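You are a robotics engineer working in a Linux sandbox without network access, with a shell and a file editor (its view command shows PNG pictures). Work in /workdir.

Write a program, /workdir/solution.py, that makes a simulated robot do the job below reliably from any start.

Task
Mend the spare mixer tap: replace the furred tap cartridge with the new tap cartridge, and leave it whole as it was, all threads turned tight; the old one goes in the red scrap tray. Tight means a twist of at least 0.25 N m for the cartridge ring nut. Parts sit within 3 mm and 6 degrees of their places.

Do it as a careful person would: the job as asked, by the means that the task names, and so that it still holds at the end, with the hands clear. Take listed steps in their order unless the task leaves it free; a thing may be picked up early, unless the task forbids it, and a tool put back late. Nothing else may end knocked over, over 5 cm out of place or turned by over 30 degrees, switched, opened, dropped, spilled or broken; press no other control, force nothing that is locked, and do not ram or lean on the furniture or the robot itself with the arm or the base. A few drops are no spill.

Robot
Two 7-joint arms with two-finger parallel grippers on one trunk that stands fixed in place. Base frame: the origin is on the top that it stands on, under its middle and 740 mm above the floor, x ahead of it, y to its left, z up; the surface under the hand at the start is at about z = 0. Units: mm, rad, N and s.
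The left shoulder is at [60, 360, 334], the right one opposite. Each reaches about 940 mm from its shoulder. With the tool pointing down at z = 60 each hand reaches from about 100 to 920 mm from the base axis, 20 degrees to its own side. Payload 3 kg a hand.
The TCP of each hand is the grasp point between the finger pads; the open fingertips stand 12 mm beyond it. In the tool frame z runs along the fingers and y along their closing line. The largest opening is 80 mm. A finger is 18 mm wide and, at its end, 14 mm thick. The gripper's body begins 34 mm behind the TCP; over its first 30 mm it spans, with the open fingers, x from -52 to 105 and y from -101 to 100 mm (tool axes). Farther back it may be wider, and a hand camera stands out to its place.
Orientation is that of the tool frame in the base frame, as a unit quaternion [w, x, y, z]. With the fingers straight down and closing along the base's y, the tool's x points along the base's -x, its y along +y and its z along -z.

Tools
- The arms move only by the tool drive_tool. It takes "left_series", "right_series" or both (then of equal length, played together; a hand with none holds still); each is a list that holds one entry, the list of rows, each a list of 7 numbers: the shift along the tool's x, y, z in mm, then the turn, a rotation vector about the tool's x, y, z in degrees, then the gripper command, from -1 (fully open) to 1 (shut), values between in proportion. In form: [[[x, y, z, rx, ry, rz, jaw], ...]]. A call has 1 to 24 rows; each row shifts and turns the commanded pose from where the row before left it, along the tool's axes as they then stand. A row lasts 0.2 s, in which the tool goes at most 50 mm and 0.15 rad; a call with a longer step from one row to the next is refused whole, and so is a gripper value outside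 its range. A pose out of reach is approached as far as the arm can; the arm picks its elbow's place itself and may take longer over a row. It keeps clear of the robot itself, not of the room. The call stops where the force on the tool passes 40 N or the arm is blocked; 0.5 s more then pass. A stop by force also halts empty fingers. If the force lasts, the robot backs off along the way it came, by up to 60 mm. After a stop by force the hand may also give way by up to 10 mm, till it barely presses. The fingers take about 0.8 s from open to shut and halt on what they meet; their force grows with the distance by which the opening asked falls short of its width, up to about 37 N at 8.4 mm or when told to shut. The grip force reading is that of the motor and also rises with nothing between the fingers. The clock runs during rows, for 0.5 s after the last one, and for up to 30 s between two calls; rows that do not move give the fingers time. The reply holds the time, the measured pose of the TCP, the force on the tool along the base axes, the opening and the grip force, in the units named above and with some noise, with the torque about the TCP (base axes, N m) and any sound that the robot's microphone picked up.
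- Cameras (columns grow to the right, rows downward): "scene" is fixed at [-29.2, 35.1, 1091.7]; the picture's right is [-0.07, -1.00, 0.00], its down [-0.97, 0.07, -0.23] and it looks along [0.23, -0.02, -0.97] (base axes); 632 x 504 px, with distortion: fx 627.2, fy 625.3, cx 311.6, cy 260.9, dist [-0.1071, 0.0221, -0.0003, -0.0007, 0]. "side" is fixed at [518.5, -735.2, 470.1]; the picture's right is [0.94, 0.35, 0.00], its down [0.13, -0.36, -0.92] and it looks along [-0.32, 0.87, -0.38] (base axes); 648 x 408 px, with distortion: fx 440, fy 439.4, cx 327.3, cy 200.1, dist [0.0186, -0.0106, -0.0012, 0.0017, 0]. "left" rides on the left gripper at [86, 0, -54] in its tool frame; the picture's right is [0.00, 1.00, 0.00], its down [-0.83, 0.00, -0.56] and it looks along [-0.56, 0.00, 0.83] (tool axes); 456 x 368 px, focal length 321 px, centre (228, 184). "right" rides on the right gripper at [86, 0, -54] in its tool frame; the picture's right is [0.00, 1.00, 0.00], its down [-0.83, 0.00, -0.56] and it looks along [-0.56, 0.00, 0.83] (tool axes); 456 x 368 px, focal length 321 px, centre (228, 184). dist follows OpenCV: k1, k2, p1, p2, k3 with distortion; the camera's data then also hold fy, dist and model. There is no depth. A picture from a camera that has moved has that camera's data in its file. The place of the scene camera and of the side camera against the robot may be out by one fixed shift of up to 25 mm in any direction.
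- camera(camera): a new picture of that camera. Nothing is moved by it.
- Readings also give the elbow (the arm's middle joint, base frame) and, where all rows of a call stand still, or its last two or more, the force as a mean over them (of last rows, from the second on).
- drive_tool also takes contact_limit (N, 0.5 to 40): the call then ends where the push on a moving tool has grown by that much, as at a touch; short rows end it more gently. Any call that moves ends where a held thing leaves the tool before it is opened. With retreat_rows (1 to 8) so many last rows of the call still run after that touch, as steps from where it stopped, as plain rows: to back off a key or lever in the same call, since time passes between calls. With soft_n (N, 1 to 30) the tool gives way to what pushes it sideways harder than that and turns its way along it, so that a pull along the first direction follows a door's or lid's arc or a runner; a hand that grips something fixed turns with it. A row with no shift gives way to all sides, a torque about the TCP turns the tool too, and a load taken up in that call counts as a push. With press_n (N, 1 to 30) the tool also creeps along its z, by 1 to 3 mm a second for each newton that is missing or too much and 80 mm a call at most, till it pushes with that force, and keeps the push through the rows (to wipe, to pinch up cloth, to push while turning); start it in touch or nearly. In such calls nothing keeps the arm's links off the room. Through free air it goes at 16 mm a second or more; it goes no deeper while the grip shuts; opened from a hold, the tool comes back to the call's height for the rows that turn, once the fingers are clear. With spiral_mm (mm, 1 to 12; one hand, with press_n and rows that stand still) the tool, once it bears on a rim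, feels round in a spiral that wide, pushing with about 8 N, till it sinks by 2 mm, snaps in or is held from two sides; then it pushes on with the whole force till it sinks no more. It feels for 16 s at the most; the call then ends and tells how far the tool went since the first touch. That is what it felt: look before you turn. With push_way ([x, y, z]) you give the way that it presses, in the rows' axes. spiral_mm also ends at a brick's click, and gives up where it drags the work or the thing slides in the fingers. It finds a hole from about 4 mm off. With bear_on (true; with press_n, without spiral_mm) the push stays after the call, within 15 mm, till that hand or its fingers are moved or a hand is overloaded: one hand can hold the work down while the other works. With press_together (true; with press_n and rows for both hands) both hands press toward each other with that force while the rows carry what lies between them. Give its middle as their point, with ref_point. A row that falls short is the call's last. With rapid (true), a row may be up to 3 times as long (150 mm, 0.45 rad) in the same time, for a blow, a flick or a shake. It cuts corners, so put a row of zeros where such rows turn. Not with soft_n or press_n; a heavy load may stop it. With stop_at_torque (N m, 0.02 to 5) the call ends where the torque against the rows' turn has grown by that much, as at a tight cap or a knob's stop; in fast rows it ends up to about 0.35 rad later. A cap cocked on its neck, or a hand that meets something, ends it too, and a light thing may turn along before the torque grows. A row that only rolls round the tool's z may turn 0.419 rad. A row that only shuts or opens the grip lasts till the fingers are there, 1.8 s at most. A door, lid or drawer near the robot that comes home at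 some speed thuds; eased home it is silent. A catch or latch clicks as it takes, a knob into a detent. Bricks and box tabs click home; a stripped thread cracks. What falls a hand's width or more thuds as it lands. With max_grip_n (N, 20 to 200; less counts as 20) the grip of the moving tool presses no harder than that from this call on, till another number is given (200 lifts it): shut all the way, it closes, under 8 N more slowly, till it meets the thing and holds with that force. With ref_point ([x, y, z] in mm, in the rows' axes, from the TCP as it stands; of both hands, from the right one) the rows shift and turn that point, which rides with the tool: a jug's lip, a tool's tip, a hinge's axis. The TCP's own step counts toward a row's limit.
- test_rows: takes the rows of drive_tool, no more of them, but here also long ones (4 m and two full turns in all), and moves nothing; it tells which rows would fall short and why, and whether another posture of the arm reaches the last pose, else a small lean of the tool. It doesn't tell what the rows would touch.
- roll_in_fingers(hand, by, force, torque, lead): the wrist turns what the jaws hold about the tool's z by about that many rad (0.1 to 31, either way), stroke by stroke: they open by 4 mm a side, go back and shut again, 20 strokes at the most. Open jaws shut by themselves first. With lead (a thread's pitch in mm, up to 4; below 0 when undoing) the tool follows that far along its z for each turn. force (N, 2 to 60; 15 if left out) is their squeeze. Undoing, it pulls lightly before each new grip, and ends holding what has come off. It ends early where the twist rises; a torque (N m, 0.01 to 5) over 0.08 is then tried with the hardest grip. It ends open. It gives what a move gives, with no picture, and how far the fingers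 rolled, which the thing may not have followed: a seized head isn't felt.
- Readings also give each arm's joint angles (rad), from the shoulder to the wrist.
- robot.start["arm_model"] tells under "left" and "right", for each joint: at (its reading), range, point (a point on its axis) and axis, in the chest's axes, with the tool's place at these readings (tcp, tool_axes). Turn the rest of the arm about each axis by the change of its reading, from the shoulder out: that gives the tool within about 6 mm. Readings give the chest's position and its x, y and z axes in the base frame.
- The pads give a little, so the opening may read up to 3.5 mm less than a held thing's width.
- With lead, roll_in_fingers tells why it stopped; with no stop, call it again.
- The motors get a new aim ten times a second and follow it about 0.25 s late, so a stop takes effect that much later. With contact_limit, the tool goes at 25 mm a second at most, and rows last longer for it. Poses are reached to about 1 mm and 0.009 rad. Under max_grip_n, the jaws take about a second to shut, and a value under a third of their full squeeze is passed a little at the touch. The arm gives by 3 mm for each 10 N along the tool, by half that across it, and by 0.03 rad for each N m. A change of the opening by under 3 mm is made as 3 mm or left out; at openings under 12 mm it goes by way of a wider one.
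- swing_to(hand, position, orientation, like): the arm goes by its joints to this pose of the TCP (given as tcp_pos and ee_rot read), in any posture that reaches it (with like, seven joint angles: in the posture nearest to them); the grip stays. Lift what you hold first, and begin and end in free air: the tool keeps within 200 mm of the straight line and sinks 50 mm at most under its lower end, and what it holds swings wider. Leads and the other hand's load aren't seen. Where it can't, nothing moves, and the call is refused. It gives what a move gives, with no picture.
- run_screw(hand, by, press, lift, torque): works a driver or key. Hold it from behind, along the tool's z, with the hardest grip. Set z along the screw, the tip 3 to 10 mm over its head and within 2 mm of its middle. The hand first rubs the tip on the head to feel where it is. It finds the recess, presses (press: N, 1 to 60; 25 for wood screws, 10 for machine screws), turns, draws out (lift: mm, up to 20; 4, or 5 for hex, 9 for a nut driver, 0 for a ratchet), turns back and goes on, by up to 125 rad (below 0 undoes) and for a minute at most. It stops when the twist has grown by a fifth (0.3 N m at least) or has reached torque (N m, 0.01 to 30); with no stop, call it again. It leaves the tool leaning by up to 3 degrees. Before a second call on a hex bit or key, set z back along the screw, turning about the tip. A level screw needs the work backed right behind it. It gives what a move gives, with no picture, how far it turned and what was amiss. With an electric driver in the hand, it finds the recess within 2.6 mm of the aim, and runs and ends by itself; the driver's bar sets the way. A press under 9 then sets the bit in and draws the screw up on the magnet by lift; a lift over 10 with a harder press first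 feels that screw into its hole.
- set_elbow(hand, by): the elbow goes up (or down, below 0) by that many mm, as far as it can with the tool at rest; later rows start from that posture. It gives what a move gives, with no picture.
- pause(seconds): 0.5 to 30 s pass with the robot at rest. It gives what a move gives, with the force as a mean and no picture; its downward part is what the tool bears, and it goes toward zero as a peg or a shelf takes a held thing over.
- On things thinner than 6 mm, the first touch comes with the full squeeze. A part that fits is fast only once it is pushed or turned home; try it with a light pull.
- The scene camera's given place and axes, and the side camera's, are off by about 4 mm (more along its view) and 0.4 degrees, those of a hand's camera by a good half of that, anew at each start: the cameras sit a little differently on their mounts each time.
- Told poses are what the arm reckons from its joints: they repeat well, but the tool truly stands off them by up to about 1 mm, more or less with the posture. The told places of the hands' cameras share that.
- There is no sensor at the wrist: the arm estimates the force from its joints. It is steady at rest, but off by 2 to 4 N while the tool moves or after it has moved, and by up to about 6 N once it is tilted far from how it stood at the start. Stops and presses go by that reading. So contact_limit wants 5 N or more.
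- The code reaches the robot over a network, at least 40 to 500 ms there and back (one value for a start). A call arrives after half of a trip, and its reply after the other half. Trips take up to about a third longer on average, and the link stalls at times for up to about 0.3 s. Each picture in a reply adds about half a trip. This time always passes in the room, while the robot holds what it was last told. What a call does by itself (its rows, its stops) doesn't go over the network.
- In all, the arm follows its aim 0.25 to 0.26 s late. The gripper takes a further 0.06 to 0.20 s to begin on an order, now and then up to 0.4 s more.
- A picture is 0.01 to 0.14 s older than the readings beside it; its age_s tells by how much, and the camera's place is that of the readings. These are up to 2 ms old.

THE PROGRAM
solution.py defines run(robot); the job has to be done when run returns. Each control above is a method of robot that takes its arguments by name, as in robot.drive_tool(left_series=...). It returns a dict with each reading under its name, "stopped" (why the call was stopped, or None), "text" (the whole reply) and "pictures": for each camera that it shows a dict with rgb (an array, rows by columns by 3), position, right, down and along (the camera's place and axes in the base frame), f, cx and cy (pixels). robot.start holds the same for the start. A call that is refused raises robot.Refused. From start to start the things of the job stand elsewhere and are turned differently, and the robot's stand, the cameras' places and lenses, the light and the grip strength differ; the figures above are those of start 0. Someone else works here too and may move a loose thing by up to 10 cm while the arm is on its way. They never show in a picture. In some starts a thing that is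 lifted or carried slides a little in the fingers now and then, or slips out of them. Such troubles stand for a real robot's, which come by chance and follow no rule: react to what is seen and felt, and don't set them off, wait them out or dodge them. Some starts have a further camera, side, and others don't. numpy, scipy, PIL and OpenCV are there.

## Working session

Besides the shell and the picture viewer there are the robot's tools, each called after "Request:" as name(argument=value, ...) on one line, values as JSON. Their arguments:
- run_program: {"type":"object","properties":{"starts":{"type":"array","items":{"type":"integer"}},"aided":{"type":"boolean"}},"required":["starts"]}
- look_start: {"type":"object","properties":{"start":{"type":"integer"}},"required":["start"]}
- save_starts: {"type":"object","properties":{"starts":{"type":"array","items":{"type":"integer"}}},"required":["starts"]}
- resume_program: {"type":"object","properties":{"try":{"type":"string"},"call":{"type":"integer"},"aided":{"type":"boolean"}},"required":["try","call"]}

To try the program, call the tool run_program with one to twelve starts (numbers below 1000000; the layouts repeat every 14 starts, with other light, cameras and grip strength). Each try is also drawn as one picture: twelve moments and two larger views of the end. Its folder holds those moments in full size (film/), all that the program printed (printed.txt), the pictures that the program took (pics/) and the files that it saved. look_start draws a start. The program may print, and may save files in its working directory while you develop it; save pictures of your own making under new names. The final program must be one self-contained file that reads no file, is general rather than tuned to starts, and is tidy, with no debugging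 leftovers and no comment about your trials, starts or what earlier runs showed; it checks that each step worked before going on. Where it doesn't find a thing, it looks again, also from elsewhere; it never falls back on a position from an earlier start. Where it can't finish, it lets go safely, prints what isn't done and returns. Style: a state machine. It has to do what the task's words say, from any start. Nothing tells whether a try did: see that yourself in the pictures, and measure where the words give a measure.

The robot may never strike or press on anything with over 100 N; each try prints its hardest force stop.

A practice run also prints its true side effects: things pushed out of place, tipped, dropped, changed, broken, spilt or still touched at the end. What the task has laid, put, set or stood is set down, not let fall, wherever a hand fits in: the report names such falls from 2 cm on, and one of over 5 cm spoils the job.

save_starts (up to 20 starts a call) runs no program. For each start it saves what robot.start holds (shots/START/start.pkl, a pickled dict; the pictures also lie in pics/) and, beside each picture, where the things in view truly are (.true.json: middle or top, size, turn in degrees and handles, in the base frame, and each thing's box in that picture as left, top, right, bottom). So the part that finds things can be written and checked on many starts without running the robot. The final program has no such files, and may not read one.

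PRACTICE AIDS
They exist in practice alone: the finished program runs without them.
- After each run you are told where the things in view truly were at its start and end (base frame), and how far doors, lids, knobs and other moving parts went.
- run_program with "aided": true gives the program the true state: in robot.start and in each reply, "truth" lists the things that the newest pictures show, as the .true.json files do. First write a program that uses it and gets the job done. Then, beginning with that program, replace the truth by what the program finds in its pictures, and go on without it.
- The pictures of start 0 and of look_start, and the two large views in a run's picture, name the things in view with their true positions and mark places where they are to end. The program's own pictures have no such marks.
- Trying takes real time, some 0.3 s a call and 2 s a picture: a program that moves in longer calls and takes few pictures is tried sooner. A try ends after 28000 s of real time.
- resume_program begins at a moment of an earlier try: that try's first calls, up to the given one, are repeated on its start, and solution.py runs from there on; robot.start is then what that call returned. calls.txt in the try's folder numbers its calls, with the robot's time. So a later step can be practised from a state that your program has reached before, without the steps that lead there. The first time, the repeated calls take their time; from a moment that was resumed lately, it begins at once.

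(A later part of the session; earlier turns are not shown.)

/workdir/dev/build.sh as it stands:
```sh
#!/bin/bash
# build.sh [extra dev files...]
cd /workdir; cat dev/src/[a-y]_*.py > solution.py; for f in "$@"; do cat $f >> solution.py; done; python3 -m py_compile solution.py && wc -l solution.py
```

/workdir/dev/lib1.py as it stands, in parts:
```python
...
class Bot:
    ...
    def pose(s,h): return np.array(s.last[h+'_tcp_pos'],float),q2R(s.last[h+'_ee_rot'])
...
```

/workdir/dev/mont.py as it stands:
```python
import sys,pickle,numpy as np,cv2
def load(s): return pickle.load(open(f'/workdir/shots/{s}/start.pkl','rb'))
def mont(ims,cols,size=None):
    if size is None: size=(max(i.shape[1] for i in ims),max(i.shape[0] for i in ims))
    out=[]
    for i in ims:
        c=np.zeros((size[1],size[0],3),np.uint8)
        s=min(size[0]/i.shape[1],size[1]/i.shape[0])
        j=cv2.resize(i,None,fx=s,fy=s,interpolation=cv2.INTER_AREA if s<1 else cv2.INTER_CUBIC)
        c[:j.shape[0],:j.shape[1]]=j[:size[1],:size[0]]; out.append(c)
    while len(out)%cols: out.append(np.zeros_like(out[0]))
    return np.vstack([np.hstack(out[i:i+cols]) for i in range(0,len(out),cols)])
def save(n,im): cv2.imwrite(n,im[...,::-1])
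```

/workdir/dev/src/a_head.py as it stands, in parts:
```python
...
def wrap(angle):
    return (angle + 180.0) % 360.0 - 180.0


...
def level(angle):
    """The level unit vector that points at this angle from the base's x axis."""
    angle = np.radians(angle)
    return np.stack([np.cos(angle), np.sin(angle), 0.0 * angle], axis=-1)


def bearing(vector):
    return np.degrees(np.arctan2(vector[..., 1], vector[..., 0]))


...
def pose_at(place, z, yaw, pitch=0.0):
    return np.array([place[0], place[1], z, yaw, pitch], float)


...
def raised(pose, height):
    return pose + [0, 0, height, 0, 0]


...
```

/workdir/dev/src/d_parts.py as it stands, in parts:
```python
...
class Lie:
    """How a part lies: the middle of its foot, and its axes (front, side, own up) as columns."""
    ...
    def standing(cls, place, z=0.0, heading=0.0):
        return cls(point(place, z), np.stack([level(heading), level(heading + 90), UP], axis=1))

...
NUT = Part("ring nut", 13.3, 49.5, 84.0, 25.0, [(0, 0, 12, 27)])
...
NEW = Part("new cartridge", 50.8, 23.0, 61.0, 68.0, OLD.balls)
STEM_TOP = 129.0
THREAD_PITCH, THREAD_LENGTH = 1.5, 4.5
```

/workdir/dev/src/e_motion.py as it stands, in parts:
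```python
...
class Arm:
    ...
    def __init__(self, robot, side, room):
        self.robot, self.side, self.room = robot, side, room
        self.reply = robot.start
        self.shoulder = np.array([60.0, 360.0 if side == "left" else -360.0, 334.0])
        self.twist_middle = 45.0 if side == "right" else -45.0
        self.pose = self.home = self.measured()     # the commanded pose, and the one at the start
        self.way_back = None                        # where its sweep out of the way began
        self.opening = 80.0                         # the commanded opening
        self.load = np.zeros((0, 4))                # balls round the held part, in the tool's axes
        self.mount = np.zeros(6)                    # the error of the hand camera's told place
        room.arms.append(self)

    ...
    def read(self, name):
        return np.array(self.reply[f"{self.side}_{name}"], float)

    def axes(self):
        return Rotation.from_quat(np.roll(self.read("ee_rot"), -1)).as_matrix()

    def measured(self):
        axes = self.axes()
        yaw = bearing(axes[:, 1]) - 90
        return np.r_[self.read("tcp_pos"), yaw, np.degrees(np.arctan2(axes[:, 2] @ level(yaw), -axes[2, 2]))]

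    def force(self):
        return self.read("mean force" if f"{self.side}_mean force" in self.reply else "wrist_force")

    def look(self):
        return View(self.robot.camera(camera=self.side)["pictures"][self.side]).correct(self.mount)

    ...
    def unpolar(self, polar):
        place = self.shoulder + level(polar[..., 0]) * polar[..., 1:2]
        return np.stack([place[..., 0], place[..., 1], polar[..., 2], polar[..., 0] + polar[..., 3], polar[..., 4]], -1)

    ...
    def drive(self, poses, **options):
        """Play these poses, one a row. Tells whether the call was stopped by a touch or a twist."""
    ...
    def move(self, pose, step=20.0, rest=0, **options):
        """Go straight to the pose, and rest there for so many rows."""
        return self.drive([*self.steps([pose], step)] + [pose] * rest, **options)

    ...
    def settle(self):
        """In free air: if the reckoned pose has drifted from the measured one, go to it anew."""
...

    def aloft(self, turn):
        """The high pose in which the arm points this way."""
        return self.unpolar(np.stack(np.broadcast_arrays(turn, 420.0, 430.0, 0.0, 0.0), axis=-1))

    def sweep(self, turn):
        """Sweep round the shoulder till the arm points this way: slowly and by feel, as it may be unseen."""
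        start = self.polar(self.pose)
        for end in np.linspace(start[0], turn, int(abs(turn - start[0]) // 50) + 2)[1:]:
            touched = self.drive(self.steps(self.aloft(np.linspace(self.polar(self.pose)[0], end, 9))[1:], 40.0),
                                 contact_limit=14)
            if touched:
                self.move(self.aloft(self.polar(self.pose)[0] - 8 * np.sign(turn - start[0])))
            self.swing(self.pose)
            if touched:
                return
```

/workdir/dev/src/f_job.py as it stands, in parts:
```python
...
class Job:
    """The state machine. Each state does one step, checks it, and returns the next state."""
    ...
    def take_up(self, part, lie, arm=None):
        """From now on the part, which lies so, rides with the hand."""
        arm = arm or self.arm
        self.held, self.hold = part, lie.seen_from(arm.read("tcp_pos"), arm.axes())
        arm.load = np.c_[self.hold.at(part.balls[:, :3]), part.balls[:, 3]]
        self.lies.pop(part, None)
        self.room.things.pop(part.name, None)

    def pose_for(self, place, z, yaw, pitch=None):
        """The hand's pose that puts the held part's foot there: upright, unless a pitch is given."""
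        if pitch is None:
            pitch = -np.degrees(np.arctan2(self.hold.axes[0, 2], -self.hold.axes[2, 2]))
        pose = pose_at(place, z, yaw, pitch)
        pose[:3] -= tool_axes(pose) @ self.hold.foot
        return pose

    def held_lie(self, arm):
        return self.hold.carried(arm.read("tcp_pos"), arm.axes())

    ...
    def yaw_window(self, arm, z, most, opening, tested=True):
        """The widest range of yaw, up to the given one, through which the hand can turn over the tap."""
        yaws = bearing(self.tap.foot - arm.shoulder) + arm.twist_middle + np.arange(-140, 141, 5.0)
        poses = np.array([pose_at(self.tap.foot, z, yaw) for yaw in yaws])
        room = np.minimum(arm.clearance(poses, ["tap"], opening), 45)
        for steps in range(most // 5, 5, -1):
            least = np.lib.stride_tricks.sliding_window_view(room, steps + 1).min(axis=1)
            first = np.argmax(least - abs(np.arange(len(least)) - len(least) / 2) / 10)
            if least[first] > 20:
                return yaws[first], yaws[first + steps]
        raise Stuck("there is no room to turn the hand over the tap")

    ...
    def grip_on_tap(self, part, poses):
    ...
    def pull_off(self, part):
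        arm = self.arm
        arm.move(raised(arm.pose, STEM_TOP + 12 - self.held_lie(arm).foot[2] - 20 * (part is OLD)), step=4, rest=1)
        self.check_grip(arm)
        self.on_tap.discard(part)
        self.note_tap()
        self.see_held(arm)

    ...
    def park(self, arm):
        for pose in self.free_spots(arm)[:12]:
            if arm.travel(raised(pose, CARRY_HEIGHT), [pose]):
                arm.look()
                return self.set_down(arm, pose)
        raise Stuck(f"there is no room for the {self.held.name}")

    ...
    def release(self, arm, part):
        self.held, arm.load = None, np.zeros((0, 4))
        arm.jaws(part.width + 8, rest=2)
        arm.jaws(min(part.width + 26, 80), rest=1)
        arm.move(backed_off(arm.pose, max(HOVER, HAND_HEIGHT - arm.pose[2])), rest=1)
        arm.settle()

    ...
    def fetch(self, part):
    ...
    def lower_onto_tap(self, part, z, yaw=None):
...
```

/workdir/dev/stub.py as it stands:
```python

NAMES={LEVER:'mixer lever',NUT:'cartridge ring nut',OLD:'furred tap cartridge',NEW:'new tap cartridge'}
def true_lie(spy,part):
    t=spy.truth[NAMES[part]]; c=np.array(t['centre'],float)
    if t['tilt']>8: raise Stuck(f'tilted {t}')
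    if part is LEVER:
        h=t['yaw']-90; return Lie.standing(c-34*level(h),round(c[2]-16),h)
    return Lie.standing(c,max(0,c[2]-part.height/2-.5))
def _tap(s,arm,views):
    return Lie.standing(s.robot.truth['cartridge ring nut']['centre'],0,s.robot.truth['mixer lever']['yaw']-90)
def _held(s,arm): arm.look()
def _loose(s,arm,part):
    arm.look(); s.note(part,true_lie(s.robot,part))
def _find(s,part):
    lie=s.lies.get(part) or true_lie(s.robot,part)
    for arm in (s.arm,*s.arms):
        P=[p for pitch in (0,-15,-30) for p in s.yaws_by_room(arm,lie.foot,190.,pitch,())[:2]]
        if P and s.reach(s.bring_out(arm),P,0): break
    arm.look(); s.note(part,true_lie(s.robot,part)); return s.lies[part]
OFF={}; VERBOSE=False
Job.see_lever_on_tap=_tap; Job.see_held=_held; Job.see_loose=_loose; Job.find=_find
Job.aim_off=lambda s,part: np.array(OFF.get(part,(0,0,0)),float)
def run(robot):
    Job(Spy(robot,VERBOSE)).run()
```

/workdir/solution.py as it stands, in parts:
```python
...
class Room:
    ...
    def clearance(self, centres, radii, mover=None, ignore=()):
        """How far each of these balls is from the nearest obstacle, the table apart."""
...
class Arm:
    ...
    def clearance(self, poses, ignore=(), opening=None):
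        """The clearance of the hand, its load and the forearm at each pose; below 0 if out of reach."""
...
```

```bash
cd /workdir; python3 - <<'E'
p='dev/src/e_motion.py'; s=open(p).read()
old=s[s.index('    def aloft(self, turn):'):]
new='''    def aloft(self, turn):
        """The high pose in which the arm points this way; behind the robot it stretches its elbow away."""
        distance = np.interp(np.abs(turn), (70, 110), (420, 490))
        return self.unpolar(np.stack(np.broadcast_arrays(turn, distance, 430.0, 0.0, 0.0), axis=-1))

'''+s[s.index('    def sweep(self, turn):'):]
s=s.replace(old,new)
s=s.replace('''        yaw = bearing(axes[:, 1]) - 90
''','''        yaw = bearing(axes[:, 1]) - 90
        yaw = self.pose[3] + wrap(yaw - self.pose[3])
''').replace('''        self.pose = self.home = self.measured()     # the commanded pose, and the one at the start
''','''        self.pose = np.zeros(5)                     # the commanded pose
        self.pose = self.home = self.measured()
''')
open(p,'w').write(s)
E
cat > dev/x1.py <<'E'

def roll(s,**kw):
    A=s.arm; t0=A.reply['t']; r=A.reply=s.robot.roll_in_fingers(hand=A.side,**kw); A.pose=A.measured(); A.opening=0. if A.read('opening')<55 else float(A.read('opening'))
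    A.look(); t=s.robot.truth['cartridge ring nut']
    print('roll',kw['by'],round(r['t']-t0),r['stopped'],[l for l in r['text'].split('\n') if not l.startswith(('chest','left_','right_','t:','stopped'))],A.pose,A.read('opening'),A.read('joint angles'),t['centre'],t['yaw'])
    return r
def nut_off(s):
    arm=s.arm; z=NUT.seat+NUT.grip
    low,high=s.yaw_window(arm,z,120,NUT.width+16); print(low,high)
    s.grip_on_tap(NUT,[pose_at(s.tap.foot,z,(low+high)/2)])
    for _ in range(3):
        r=roll(s,by=-25.,force=60,lead=-1.5)
        if arm.opening==0: break
    s.take_up(NUT,Lie.standing(s.tap.foot,arm.measured()[2]-NUT.grip)); s.pull_off(NUT); s.park(arm); return s.old_out
def nut_on(s):
    arm=s.arm; z=NUT.seat+NUT.grip; s.fetch(NUT)
    low,high=s.yaw_window(arm,z,120,NUT.width+16)
    s.lower_onto_tap(NUT,NUT.seat+THREAD_LENGTH,(low+high)/2); arm.move(raised(arm.pose,-2.),rest=2); s.held,arm.load=None,np.zeros((0,4))
    for _ in range(3):
        r=roll(s,by=25.,force=60,lead=1.5,torque=.5)
        if r['stopped']: break
    s.release(arm,NUT); s.on_tap.add(NUT); return s.lever_on
Job.nut_off=nut_off; Job.nut_on=nut_on
_low=Job.lower_onto_tap
def lower(s,part,z,yaw=None):
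    arm=s.arm; _low(s,part,z,yaw); base=arm.measured()[3]
    mouth = 100.0 if part is NEW else STEM_TOP
    if arm.side=='left': return
    out=[]
    for dx,dy in ((1.5,0),(-1.5,0),(0,2),(2.5,0),(-2.5,0),(0,-3),(3.5,0),(-3.5,0),(5,0),(0,0)):
        aim=s.tap.foot+dx*level(base)+dy*level(base+90)
        arm.move(raised(arm.pose,mouth+6-s.held_lie(arm).foot[2]),step=8)
        arm.move(s.pose_for(aim,mouth+6,base),rest=2); arm.settle()
        e=s.held_lie(arm).foot-s.tap.foot
        arm.move(s.pose_for(aim,z,base),step=3,rest=2,contact_limit=9)
        arm.drive([arm.pose]*2)
        out.append(f'({e@level(base):.1f},{e@level(base+90):.1f})z{s.held_lie(arm).foot[2]:.1f}F{arm.force()[2]:.0f}')
    print(part.name,' '.join(out))
Job.lower_onto_tap=lower
E
dev/build.sh dev/log.py dev/stub.py dev/x1.py
```

```text
1144 solution.py
```

Request:
run_program(starts=[30,29,31], aided=true)

```text
start 30: the program ran to its end; ended at 68 s after 28 calls; force stops 0; side effects: none; picture: runs/029_start30/film.png
truly, at the start (base frame, mm): new tap cartridge middle [336.0, 303.0, 34.0], turned -82.0 degrees; cartridge ring nut middle [210.0, 290.0, 96.0], turned 180.0 degrees; mixer lever middle [210.0, 324.0, 129.0], turned 180.0 degrees; scrap dish top [205.0, -210.0, 4.0], turned -90.0 degrees; leaflet middle [547.0, 103.0, 133.0], turned -82.0 degrees; hobby tool box lid middle [634.0, 640.0, 167.0], turned to -0.0 degrees (shut 0.0, open 105.0); third socket switch middle [758.0, -255.0, 287.0], turned to -7.0 degrees (shut -7.0, open 7.0)
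truly, at the end (base frame, mm): new tap cartridge middle [336.0, 303.0, 34.0], turned -82.0 degrees; cartridge ring nut middle [210.0, 290.0, 96.0], turned 180.0 degrees; mixer lever middle [210.0, 324.0, 129.0], turned 180.0 degrees; leaflet middle [547.0, 103.0, 133.0], turned -82.0 degrees
truly, parts that move: hobby tool box lid turns from 0 (shut) to 105 (open) degrees: -0 at the start, -0 to -0 on the way, -0 at the end; third socket switch turns from -7 (shut) to 7 (open) degrees: -7 at the start, -7 to -7 on the way, -7 at the end; fourth socket switch turns from -7 (shut) to 7 (open) degrees: 7 at the start, 7 to 7 on the way, 7 at the end
state survey
state measure_tap
Not done: there is no room to turn the hand over the tap

start 29: the program ran to its end; ended at 266 s after 155 calls; force stops 0; side effects: none; picture: runs/029_start29/film.png
truly, at the start (base frame, mm): new tap cartridge middle [250.0, 476.0, 34.0], turned -90.0 degrees; cartridge ring nut middle [354.0, 339.0, 96.0], turned 135.0 degrees; mixer lever middle [377.0, 363.0, 129.0], turned 135.0 degrees; scrap dish top [162.0, 190.0, 4.0], turned 37.0 degrees; leaflet middle [380.0, 26.0, 133.0], turned -134.0 degrees
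truly, at the end (base frame, mm): new tap cartridge middle [250.0, 476.0, 34.0], turned -90.0 degrees; cartridge ring nut middle [535.0, 376.0, 13.0], turned -5.0 degrees; mixer lever middle [373.0, 575.0, 16.0], turned 170.0 degrees; furred tap cartridge middle [354.0, 339.0, 95.0], turned 135.0 degrees; scrap dish top [162.0, 190.0, 4.0], turned 37.0 degrees; leaflet middle [380.0, 26.0, 133.0], turned -134.0 degrees; third socket switch middle [356.0, -434.0, 287.0], turned to -7.0 degrees (shut -7.0, open 7.0); hobby tool box middle [902.0, 286.0, 62.0], turned -135.0 degrees; hobby tool box lid middle [901.0, 287.0, 167.0], turned to -0.0 degrees (shut 0.0, open 105.0); fourth socket switch middle [335.0, -455.0, 287.0], turned to 7.0 degrees (shut -7.0, open 7.0); red scrap tray middle [162.0, 190.0, 13.0], turned 37.0 degrees
truly, parts that move: third socket switch turns from -7 (shut) to 7 (open) degrees: -7 at the start, -7 to -7 on the way, -7 at the end; fourth socket switch turns from -7 (shut) to 7 (open) degrees: 7 at the start, 7 to 7 on the way, 7 at the end; hobby tool box lid turns from 0 (shut) to 105 (open) degrees: -0 at the start, -0 to -0 on the way, -0 at the end
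state survey
state measure_tap
state lever_off
state nut_off
-109.08561677997488 10.914383220025123
roll -25.0 69 None ['fingers rolled: -15.882', 'strokes: 6'] [ 353.8  339.   100.6 -218.1   -0.4] 74.1 [-0.8 -0.2  1.1  3.   0.7  0.3  2.1] [354.0, 339.0, 100.0] -32.0
roll -25.0 33 it has come off its thread and is still held ['fingers rolled: -6.283', 'strokes: 3'] [ 353.4  339.4  107.7 -217.7   -0.2] 49.1 [-0.8 -0.3  1.1  3.   0.8  0.4  2. ] [353.0, 340.0, 107.0] -31.0
state old_out
Not done: the hand cannot get at the old cartridge

start 31: the program ran to its end; ended at 66 s after 27 calls; force stops 0; side effects: none; picture: runs/029_start31/film.png
truly, at the start (base frame, mm): new tap cartridge middle [148.0, 132.0, 34.0], turned -26.0 degrees; cartridge ring nut middle [210.0, 290.0, 96.0], turned 180.0 degrees; mixer lever middle [210.0, 324.0, 129.0], turned 180.0 degrees; scrap dish top [205.0, -210.0, 4.0], turned -90.0 degrees; hobby tool box lid middle [634.0, 640.0, 167.0], turned to -0.0 degrees (shut 0.0, open 105.0); leaflet middle [515.0, 194.0, 133.0], turned -78.0 degrees; hobby tool box middle [635.0, 640.0, 62.0], turned -90.0 degrees
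truly, at the end (base frame, mm): new tap cartridge middle [148.0, 132.0, 34.0], turned -26.0 degrees; cartridge ring nut middle [210.0, 290.0, 96.0], turned 180.0 degrees; mixer lever middle [210.0, 324.0, 129.0], turned 180.0 degrees; scrap dish top [205.0, -210.0, 4.0], turned -90.0 degrees; leaflet middle [515.0, 194.0, 133.0], turned -78.0 degrees
truly, parts that move: hobby tool box lid turns from 0 (shut) to 105 (open) degrees: -0 at the start, -0 to -0 on the way, -0 at the end; third socket switch turns from -7 (shut) to 7 (open) degrees: -7 at the start, -7 to -7 on the way, -7 at the end
state survey
state measure_tap
Not done: there is no room to turn the hand over the tap
```

```bash
cd /workdir; cat > dev/t6.py <<'E'
import sys,time; sys.path.insert(0,'/workdir'); sys.path.insert(0,'/workdir/dev')
from solution import *
from mont import *
class R: pass
r=R(); r.start=load(2); j=Job(r); L,A=j.arms
j.room.to_clutter+=500; j.room.to_wall+=500
L.pose=L.aloft(145.)
yaws=np.arange(-30,270,15.); print('    ',' '.join('%3d'%y for y in yaws))
for tap in ((210,290),(210,240),(260,240)):
  for z in (97,128,165,225):
    print('%4d'%z,' '.join('%3d'%max(v,-99) for v in A.clearance(np.array([pose_at(tap,z,y) for y in yaws]),opening=66)))
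E
python3 dev/t6.py
```

```text
     -30 -15   0  15  30  45  60  75  90 105 120 135 150 165 180 195 210 225 240 255
  97 -99   0  12  13  13   6   2   0   0   9  13  13  13  13  13  13   5  -1   2   2
 128 -99   0  10  10  10   6   2   0   0   9  10  10  10  10  10  10   5  -1   2   2
 165 -99   0  12  15  15   6   2   0   0   9  15  15  15  15  15  15   5  -1   2   2
 225 -99   0  12  15   6   3   1   0   0   9  24  34  34  31  15   5   0  -1   2   2
  97 -99  36  48  44  33  28  27  26  34  48  48  48  48  48  46  32  25  27  28  34
 128 -99  36  45  44  33  28  27  26  34  45  45  45  45  45  45  32  25  27  28  34
 165 -99  36  49  44  33  28  27  26  34  49  49  49  49  49  46  32  25  27  28  34
 225 -99  36  51  43  33  28  27  26  31  39  52  70  72  58  43  32  25  27  28  32
  97  64  68  72  72  72  70  70  66  69  72  72  72  72  72  72  72  68  66  70  71
 128  65  70  70  70  70  70  70  66  69  70  70  70  70  70  70  70  68  66  70  70
 165  65  70  73  73  73  70  70  66  69  73  73  73  73  73  73  73  68  66  70  71
 225  65  70  83  83  75  70  69  66  69  80  90  90  90  90  84  73  68  66  70  71
```

```bash
cd /workdir; sed -i 's/if least\[first\] > 20:/if least[first] > 8:/' dev/src/f_job.py; python3 - <<'E'
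p='dev/x1.py'; s=open(p).read()
s=s.replace("A=s.arm; t0=A.reply['t']; r=A.reply=s.robot.roll_in_fingers(hand=A.side,**kw); A.pose=A.measured();","A=s.arm; t0=A.reply['t']; q=A.read('joint angles')[6]; r=A.reply=s.robot.roll_in_fingers(hand=A.side,**kw); A.pose=A.pose-[0,0,0,np.sign(A.twist_middle)*np.degrees(A.read('joint angles')[6]-q),0]; A.pose=A.measured();")
s=s.replace("    s.take_up(NUT,Lie.standing(s.tap.foot,arm.measured()[2]-NUT.grip)); s.pull_off","    arm.move(pose_at(arm.pose,arm.pose[2],(low+high)/2))\n    s.take_up(NUT,Lie.standing(s.tap.foot,arm.measured()[2]-NUT.grip)); s.pull_off")
s=s.replace("    s.release(arm,NUT);","    arm.move(pose_at(arm.pose,arm.pose[2],(low+high)/2)); s.release(arm,NUT);")
open(p,'w').write(s)
E
dev/build.sh dev/log.py dev/stub.py dev/x1.py
```

```text
1145 solution.py
```

Request:
run_program(starts=[30,33], aided=true)

```text
start 30: the program ran to its end; ended at 556 s after 99 calls; force stops 0; side effects: none; picture: runs/030_start30/film.png
truly, at the start (base frame, mm): new tap cartridge middle [336.0, 303.0, 34.0], turned -82.0 degrees; cartridge ring nut middle [210.0, 290.0, 96.0], turned 180.0 degrees; mixer lever middle [210.0, 324.0, 129.0], turned 180.0 degrees; scrap dish top [205.0, -210.0, 4.0], turned -90.0 degrees; leaflet middle [547.0, 103.0, 133.0], turned -82.0 degrees; hobby tool box lid middle [634.0, 640.0, 167.0], turned to -0.0 degrees (shut 0.0, open 105.0); third socket switch middle [758.0, -255.0, 287.0], turned to -7.0 degrees (shut -7.0, open 7.0)
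truly, at the end (base frame, mm): new tap cartridge middle [336.0, 303.0, 34.0], turned -82.0 degrees; cartridge ring nut middle [210.0, 290.0, 101.0], turned -113.0 degrees; mixer lever middle [302.0, 163.0, 16.0], turned 149.0 degrees; furred tap cartridge middle [210.0, 290.0, 95.0], turned 180.0 degrees; scrap dish top [205.0, -210.0, 4.0], turned -90.0 degrees; leaflet middle [547.0, 103.0, 133.0], turned -82.0 degrees
truly, parts that move: hobby tool box lid turns from 0 (shut) to 105 (open) degrees: -0 at the start, -0 to -0 on the way, -0 at the end; third socket switch turns from -7 (shut) to 7 (open) degrees: -7 at the start, -7 to -7 on the way, -7 at the end; fourth socket switch turns from -7 (shut) to 7 (open) degrees: 7 at the start, 7 to 7 on the way, 7 at the end
state survey
state measure_tap
state lever_off
state nut_off
107.0053832080835 207.00538320808352
roll -25.0 68 None ['fingers rolled: -3.491', 'strokes: 6'] [210.1 290.   97.5 177.6  -0.1] 74.3 [ 0.5  1.   1.   1.7 -1.   1.  -1.2] [210.0, 290.0, 97.0] 22.0
roll -25.0 72 None ['fingers rolled: -3.84', 'strokes: 7'] [210.5 289.9  98.4 178.7  -0.3] 74.3 [ 0.6  0.9  0.9  1.7 -0.9  0.9 -1.3] [210.0, 290.0, 98.0] -116.0
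roll -25.0 62 None ['fingers rolled: -3.142', 'strokes: 6'] [209.9 290.1  99.1 179.4   0.5] 74.3 [ 0.7  0.9  0.8  1.7 -0.8  0.9 -1.4] [210.0, 290.0, 99.0] 64.0
nut_off: the ring nut is no longer held
state nut_off
107.0053832080835 207.00538320808352
roll -25.0 64 None ['fingers rolled: -3.491', 'strokes: 6'] [209.6 290.2  97.6 177.    1. ] 74.3 [ 0.9  0.7  0.5  1.7 -0.5  0.8 -1.5] [210.0, 290.0, 100.0] -96.0
roll -25.0 64 None ['fingers rolled: -3.142', 'strokes: 6'] [210.  290.2  97.9 177.8   0.9] 74.3 [ 0.9  0.8  0.6  1.7 -0.5  0.8 -1.5] [210.0, 290.0, 101.0] 85.0
roll -25.0 81 None ['fingers rolled: -3.176', 'strokes: 7'] [211.4 290.2  99.6 176.8   0.1] 74.3 [ 0.8  0.8  0.6  1.7 -0.5  0.8 -1.4] [210.0, 290.0, 101.0] -113.0
nut_off: the ring nut is no longer held
Not done: nut_off keeps failing

start 33: the program ran to its end; ended at 231 s after 82 calls; force stops 0; side effects: none; picture: runs/030_start33/film.png
truly, at the start (base frame, mm): new tap cartridge middle [128.0, 31.0, 34.0], turned 96.0 degrees; cartridge ring nut middle [260.0, 240.0, 96.0], turned 180.0 degrees; mixer lever middle [260.0, 274.0, 129.0], turned 180.0 degrees; scrap dish top [255.0, -260.0, 4.0], turned -90.0 degrees; hobby tool box lid middle [684.0, 590.0, 167.0], turned to -0.0 degrees (shut 0.0, open 105.0); leaflet middle [632.0, 127.0, 133.0], turned -105.0 degrees; hobby tool box middle [685.0, 590.0, 62.0], turned -90.0 degrees; third socket switch middle [808.0, -305.0, 287.0], turned to -7.0 degrees (shut -7.0, open 7.0)
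truly, at the end (base frame, mm): new tap cartridge middle [128.0, 31.0, 34.0], turned 96.0 degrees; cartridge ring nut middle [260.0, 240.0, 101.0], turned 22.0 degrees; mixer lever middle [431.0, 239.0, 16.0], turned 128.0 degrees; furred tap cartridge middle [260.0, 239.0, 96.0], turned 180.0 degrees; scrap dish top [255.0, -260.0, 4.0], turned -90.0 degrees; leaflet middle [632.0, 127.0, 133.0], turned -105.0 degrees
truly, parts that move: hobby tool box lid turns from 0 (shut) to 105 (open) degrees: -0 at the start, -0 to -0 on the way, -0 at the end; third socket switch turns from -7 (shut) to 7 (open) degrees: -7 at the start, -7 to -7 on the way, -7 at the end; fourth socket switch turns from -7 (shut) to 7 (open) degrees: 7 at the start, 7 to 7 on the way, 7 at the end
state survey
state measure_tap
state lever_off
state nut_off
56.56505117707799 176.56505117707798
roll -25.0 71 None ['fingers rolled: -15.533', 'strokes: 6'] [260.3 239.6 100.4 286.8  -0.1] 74.2 [ 0.4  0.8  0.9  1.8 -0.8  0.9 -3.3] [260.0, 240.0, 100.0] -11.0
roll -25.0 34 it has come off its thread and is still held ['fingers rolled: -6.458', 'strokes: 3'] [260.2 239.5 105.9 297.3  -0.2] 49.2 [ 0.4  0.9  0.9  1.8 -0.9  0.9 -3.4] [260.0, 239.0, 106.0] -1.0
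nut_off: the right arm was stopped: out of reach
state nut_off
56.56505117707799 176.56505117707798
Not done: the hand cannot get at the ring nut
```

```bash
cd /workdir; ls; ls dev dev/src; wc -l dev/src/*.py dev/*.py; cat dev/build.sh
```

```text
__pycache__
dev
pics
runs
shots
solution.py
start0
dev:
build.sh
k1.py
kin.py
lg.py
lib0.py
lib1.py
log.py
m1.png
m2.png
m3.png
mont.py
pr.sh
sh.py
src
stub.py
t0.py
t1.py
t2.py
t3.py
t4.py
t5.py
t6.py
x1.py

dev/src:
a_head.py
b_view.py
c_survey.py
d_parts.py
e_motion.py
f_job.py
   79 dev/src/a_head.py
   81 dev/src/b_view.py
   63 dev/src/c_survey.py
   49 dev/src/d_parts.py
  297 dev/src/e_motion.py
  478 dev/src/f_job.py
   14 dev/k1.py
   28 dev/kin.py
   22 dev/lg.py
   47 dev/lib0.py
   64 dev/lib1.py
   34 dev/log.py
   13 dev/mont.py
    6 dev/sh.py
   24 dev/stub.py
   18 dev/t0.py
   11 dev/t1.py
   12 dev/t2.py
   18 dev/t3.py
   17 dev/t4.py
   35 dev/t5.py
   11 dev/t6.py
   40 dev/x1.py
 1461 total
#!/bin/bash
# build.sh [extra dev files...]
cd /workdir; cat dev/src/[a-y]_*.py > solution.py; for f in "$@"; do cat $f >> solution.py; done; python3 -m py_compile solution.py && wc -l solution.py
```

```bash
cd /workdir/dev; cat src/a_head.py src/b_view.py src/c_survey.py src/d_parts.py
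```

```text
"""Mend the spare mixer tap: change its cartridge and put the old one in the scrap tray.

The job is a state machine (class Job, at the end). Lengths are in mm and angles in degrees. A
hand's pose is the array [x, y, z, yaw, pitch]: yaw is the way its camera faces, and pitch swings
the fingertips from straight down toward that way, so the closing line always stays level.
"""
from functools import cached_property
from itertools import product

import cv2
import numpy as np
from scipy import ndimage, optimize
from scipy.spatial.transform import Rotation

UP = np.array([0.0, 0.0, 1.0])


class Trouble(Exception):
    """A step did not work out; the state machine may try it again."""


class Dropped(Trouble):
    """The held part has left the fingers."""


class Stuck(Exception):
    """The job cannot be finished."""


# ---------------------------------------------------------------------------------- geometry

def wrap(angle):
    return (angle + 180.0) % 360.0 - 180.0


def unit(vector):
    return vector / np.linalg.norm(vector, axis=-1, keepdims=True)


def level(angle):
    """The level unit vector that points at this angle from the base's x axis."""
    angle = np.radians(angle)
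    return np.stack([np.cos(angle), np.sin(angle), 0.0 * angle], axis=-1)


def bearing(vector):
    return np.degrees(np.arctan2(vector[..., 1], vector[..., 0]))


def point(place, z):
    return np.array([place[0], place[1], z], float)


def pose_at(place, z, yaw, pitch=0.0):
    return np.array([place[0], place[1], z, yaw, pitch], float)


def tool_axes(pose):
    """The tool's x, y and z axes, as columns, for one pose or an array of them."""
    ahead, pitch = level(pose[..., 3]), np.radians(pose[..., 4:5])
    x = -np.cos(pitch) * ahead - np.sin(pitch) * UP
    z = np.sin(pitch) * ahead - np.cos(pitch) * UP
    return np.stack([x, np.cross(z, x), z], axis=-1)


def raised(pose, height):
    return pose + [0, 0, height, 0, 0]


def backed_off(pose, distance):
    """The pose moved back along its own fingers."""
    return pose - np.r_[distance * tool_axes(pose)[:, 2], 0, 0]


def distance_to_segment(points, a, b):
    along = np.clip((points - a) @ (b - a) / max((b - a) @ (b - a), 1e-9), 0, 1)
    return np.linalg.norm(points - a - along[..., None] * (b - a), axis=-1)


# ---------------------------------------------------------------------------------- pictures

TABLE_TINT = np.array([-0.14, 0.0, -0.25])       # log red, green and blue less log green


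class View:
    """One picture with the camera that took it."""

    def __init__(self, picture):
        self.rgb = np.ascontiguousarray(picture["rgb"][..., :3])
        self.told_origin = np.array(picture["position"], float)
        self.told_axes = unit(np.array([picture[k] for k in ("right", "down", "along")], float))
        self.focal = np.array([picture["f"], picture.get("fy", picture["f"])], float)
        self.centre = np.array([picture["cx"], picture["cy"]], float) - 0.5
        self.lens = np.array(picture.get("dist", np.zeros(5)), float)
        self.origin, self.axes = self.told_origin, self.told_axes

    def correct(self, mount):
        """Apply the error of the camera's mount: a shift and a turn, in the camera's own axes."""
        self.origin = self.told_origin + mount[:3] @ self.told_axes
        self.axes = Rotation.from_rotvec(np.radians(mount[3:])).as_matrix() @ self.told_axes
        return self

    def project(self, points):
        """The pixels of these points; far outside the picture for those that it cannot show."""
        local = (points - self.origin) @ self.axes.T
        flat = local[..., :2] / np.maximum(local[..., 2:], 1e-3)
        square = np.minimum((flat ** 2).sum(axis=-1, keepdims=True), 2.0)
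        return flat * (1 + self.lens[0] * square + self.lens[1] * square ** 2) * self.focal + self.centre

    def on_level(self, pixels, z):
        """The points at height z that these pixels show."""
        seen = flat = (np.asarray(pixels, float) - self.centre) / self.focal
        for _ in range(5):
            square = (flat ** 2).sum(axis=-1, keepdims=True)
            flat = seen / (1 + self.lens[0] * square + self.lens[1] * square ** 2)
        rays = flat @ self.axes[:2] + self.axes[2]
        return self.origin + rays * (z - self.origin[2]) / np.minimum(rays[..., 2:], -1e-3)

    def from_above(self, image, points):
        """An image of this view, redrawn on a grid of points; zero where it shows nothing."""
        pixels = np.clip(self.project(points), -10, 5000).astype(np.float32)
        return cv2.remap(image.astype(np.float32), pixels, None, cv2.INTER_LINEAR)

    @cached_property
    def logs(self):
        """Log red, green and blue, with the colour cast taken out by the table's known green."""
        logs = np.log(cv2.GaussianBlur(self.rgb.astype(np.float32), (0, 0), 0.7) + 12)
        tint = logs - logs[..., 1:2]
        green = (tint[..., 0] < -0.02) & (tint[..., 2] < -0.05) & (tint @ [0.65, 0, 0.35] < -0.09)
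        if green.mean() > 0.05:
            logs -= np.clip(np.median(tint[green], axis=0) - TABLE_TINT, -0.15, 0.15).astype(np.float32)
        return logs

    @cached_property
    def blue(self):
        r, g, b = cv2.split(self.logs)
        return np.clip(np.minimum((b - g) / 0.2, (b - r - 0.12) / 0.3), 0, 1)

    @cached_property
    def red(self):
        r, g, b = cv2.split(self.logs)
        return (r - g > 0.45) & (g - b < 0.6 * (r - g))

    @cached_property
    def table(self):
        r, g, b = cv2.split(self.logs)
        return (g - 0.65 * r - 0.35 * b > 0.08) & (g > r + 0.01) & (g > b)


def blobs(mask):
    """The connected patches of a mask, each as an array of (column, row) pairs."""
    labels, _ = ndimage.label(mask, np.ones((3, 3)))
    return [np.argwhere(labels[box] == n + 1)[:, ::-1] + [box[1].start, box[0].start]
            for n, box in enumerate(ndimage.find_objects(labels))]


def disc(radius):
    return cv2.getStructuringElement(cv2.MORPH_ELLIPSE, (2 * round(radius) + 1,) * 2)


# ------------------------------------------------------------------------- the table from afar

CELL = 4.0
GRID = np.dstack([*np.meshgrid(np.arange(-100, 900, CELL), np.arange(-850, 850, CELL), indexing="ij"),
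                  np.zeros((250, 425))])
PLATE, PLINTH, TRAY = (80, 60), (50, 42), (65, 50)       # half lengths and half widths
TRAY_FLOOR, TRAY_RIM = 4.0, 25.0


def spot_tap(view):
    """The middle of the tap's dark plate with the white plinth on it, or None."""
    points = GRID + 10 * UP
    table = view.from_above(view.table, points)
    grey = view.from_above(~view.table & ~view.red, points)
    light = view.from_above(view.logs.mean(axis=2), points)
    x, y = np.meshgrid(*[np.arange(-32, 33) * CELL] * 2, indexing="ij")
    best = np.zeros(table.shape)
    for angle in range(0, 180, 10):
        cos, sin, _ = level(angle)

        def box(half, margin):
            return (abs(x * cos + y * sin) < half[0] + margin) & (abs(y * cos - x * sin) < half[1] + margin)

        def mean(image, area):
            return cv2.filter2D(image, -1, (area / area.sum()).astype(np.float32))

        contrast = mean(light, box(PLINTH, -3) & ~box(PLINTH, -14)) - mean(light, box(PLATE, -3) & ~box(PLINTH, 4))
        score = mean(grey, box(PLATE, -3)) ** 3 * mean(table, box(PLATE, 18) & ~box(PLATE, 6))
        best = np.maximum(best, score * np.clip(contrast / 0.3, 0, 1))
    return GRID[np.unravel_index(best.argmax(), best.shape)] if best.max() > 0.3 else None


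def spot_tray(view):
    """The tray's middle, the way its long side runs, and whether all of it shows; or None."""
    points = GRID + 0.8 * TRAY_RIM * UP
    table = view.from_above(view.table, points) > 0.5
    found = []
    for cells in blobs(view.from_above(view.red, points) > 0.5):
        outline = GRID[cells[:, 1], cells[:, 0], :2].astype(np.float32)
        middle, size, angle = cv2.minAreaRect(outline)
        patch = np.zeros(table.shape, np.uint8)
        cv2.fillConvexPoly(patch, cv2.convexHull(cells.astype(np.int32)), 1)
        border = cv2.dilate(patch, disc(4)) > cv2.dilate(patch, disc(2))
        misfit = abs(max(size) - 2 * TRAY[0]) + abs(min(size) - 2 * TRAY[1])
        if min(size) > 40 and max(size) < 175 and table[border].mean() > 0.4:
            found.append((misfit, point(middle, 0), angle + 90 * (size[1] > size[0])))
    if not found:
        return None
    misfit, middle, angle = min(found, key=lambda item: item[0])
    return middle, angle, misfit < 25


def spot_blue(view):
    """Where the blue body of the new cartridge shows, or None."""
    points = GRID + 22 * UP
    blue, table = view.from_above(view.blue, points), view.from_above(view.table, points)
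    around = cv2.filter2D(table, -1, disc(12) / disc(12).sum())
    amount = cv2.filter2D(blue, -1, disc(6).astype(np.float32)) * CELL ** 2
    off_mast = np.linalg.norm(GRID, axis=2) > 85
    score = cv2.GaussianBlur(amount * around * off_mast, (0, 0), 2)
    return GRID[np.unravel_index(score.argmax(), score.shape)] if score.max() > 70 else None


# ------------------------------------------------------------------------------------- parts

class Lie:
    """How a part lies: the middle of its foot, and its axes (front, side, own up) as columns."""

    def __init__(self, foot, axes=np.eye(3)):
        self.foot, self.axes = np.array(foot, float), axes

    @classmethod
    def standing(cls, place, z=0.0, heading=0.0):
        return cls(point(place, z), np.stack([level(heading), level(heading + 90), UP], axis=1))

    @property
    def heading(self):
        return bearing(self.axes[:, 1]) - 90

    @property
    def tilt(self):
        return np.degrees(np.arccos(np.clip(self.axes[2, 2], -1, 1)))

    def at(self, points):
        return self.foot + np.asarray(points, float) @ self.axes.T

    def carried(self, origin, axes):
        """From a frame with this origin and these axes out into the base frame."""
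        return Lie(origin + axes @ self.foot, axes @ self.axes)

    def seen_from(self, origin, axes):
        return Lie(axes.T @ (self.foot - origin), axes.T @ self.axes)


class Part:
    """A round part. Its heights count from its foot."""

    def __init__(self, name, grip, width, seat, height, balls):
        self.name = name
        self.grip, self.width = grip, width         # where the TCP holds it, and how wide it is there
        self.seat, self.height = seat, height       # its foot's height in the tap, and its own height
        self.balls = np.array(balls, float)         # x, y, z, radius: they enclose it


LEVER = Part("lever", 14.3, 42.0, 113.5, 32.0, [(0, 0, 14, 24), (38, 0, 26, 13), (58, 0, 28, 13), (78, 0, 29, 13)])
NUT = Part("ring nut", 13.3, 49.5, 84.0, 25.0, [(0, 0, 12, 27)])
OLD = Part("old cartridge", 50.8, 23.0, 61.0, 68.0, [(0, 0, 16, 23), (0, 0, 48, 20)])
NEW = Part("new cartridge", 50.8, 23.0, 61.0, 68.0, OLD.balls)
STEM_TOP = 129.0
THREAD_PITCH, THREAD_LENGTH = 1.5, 4.5
```

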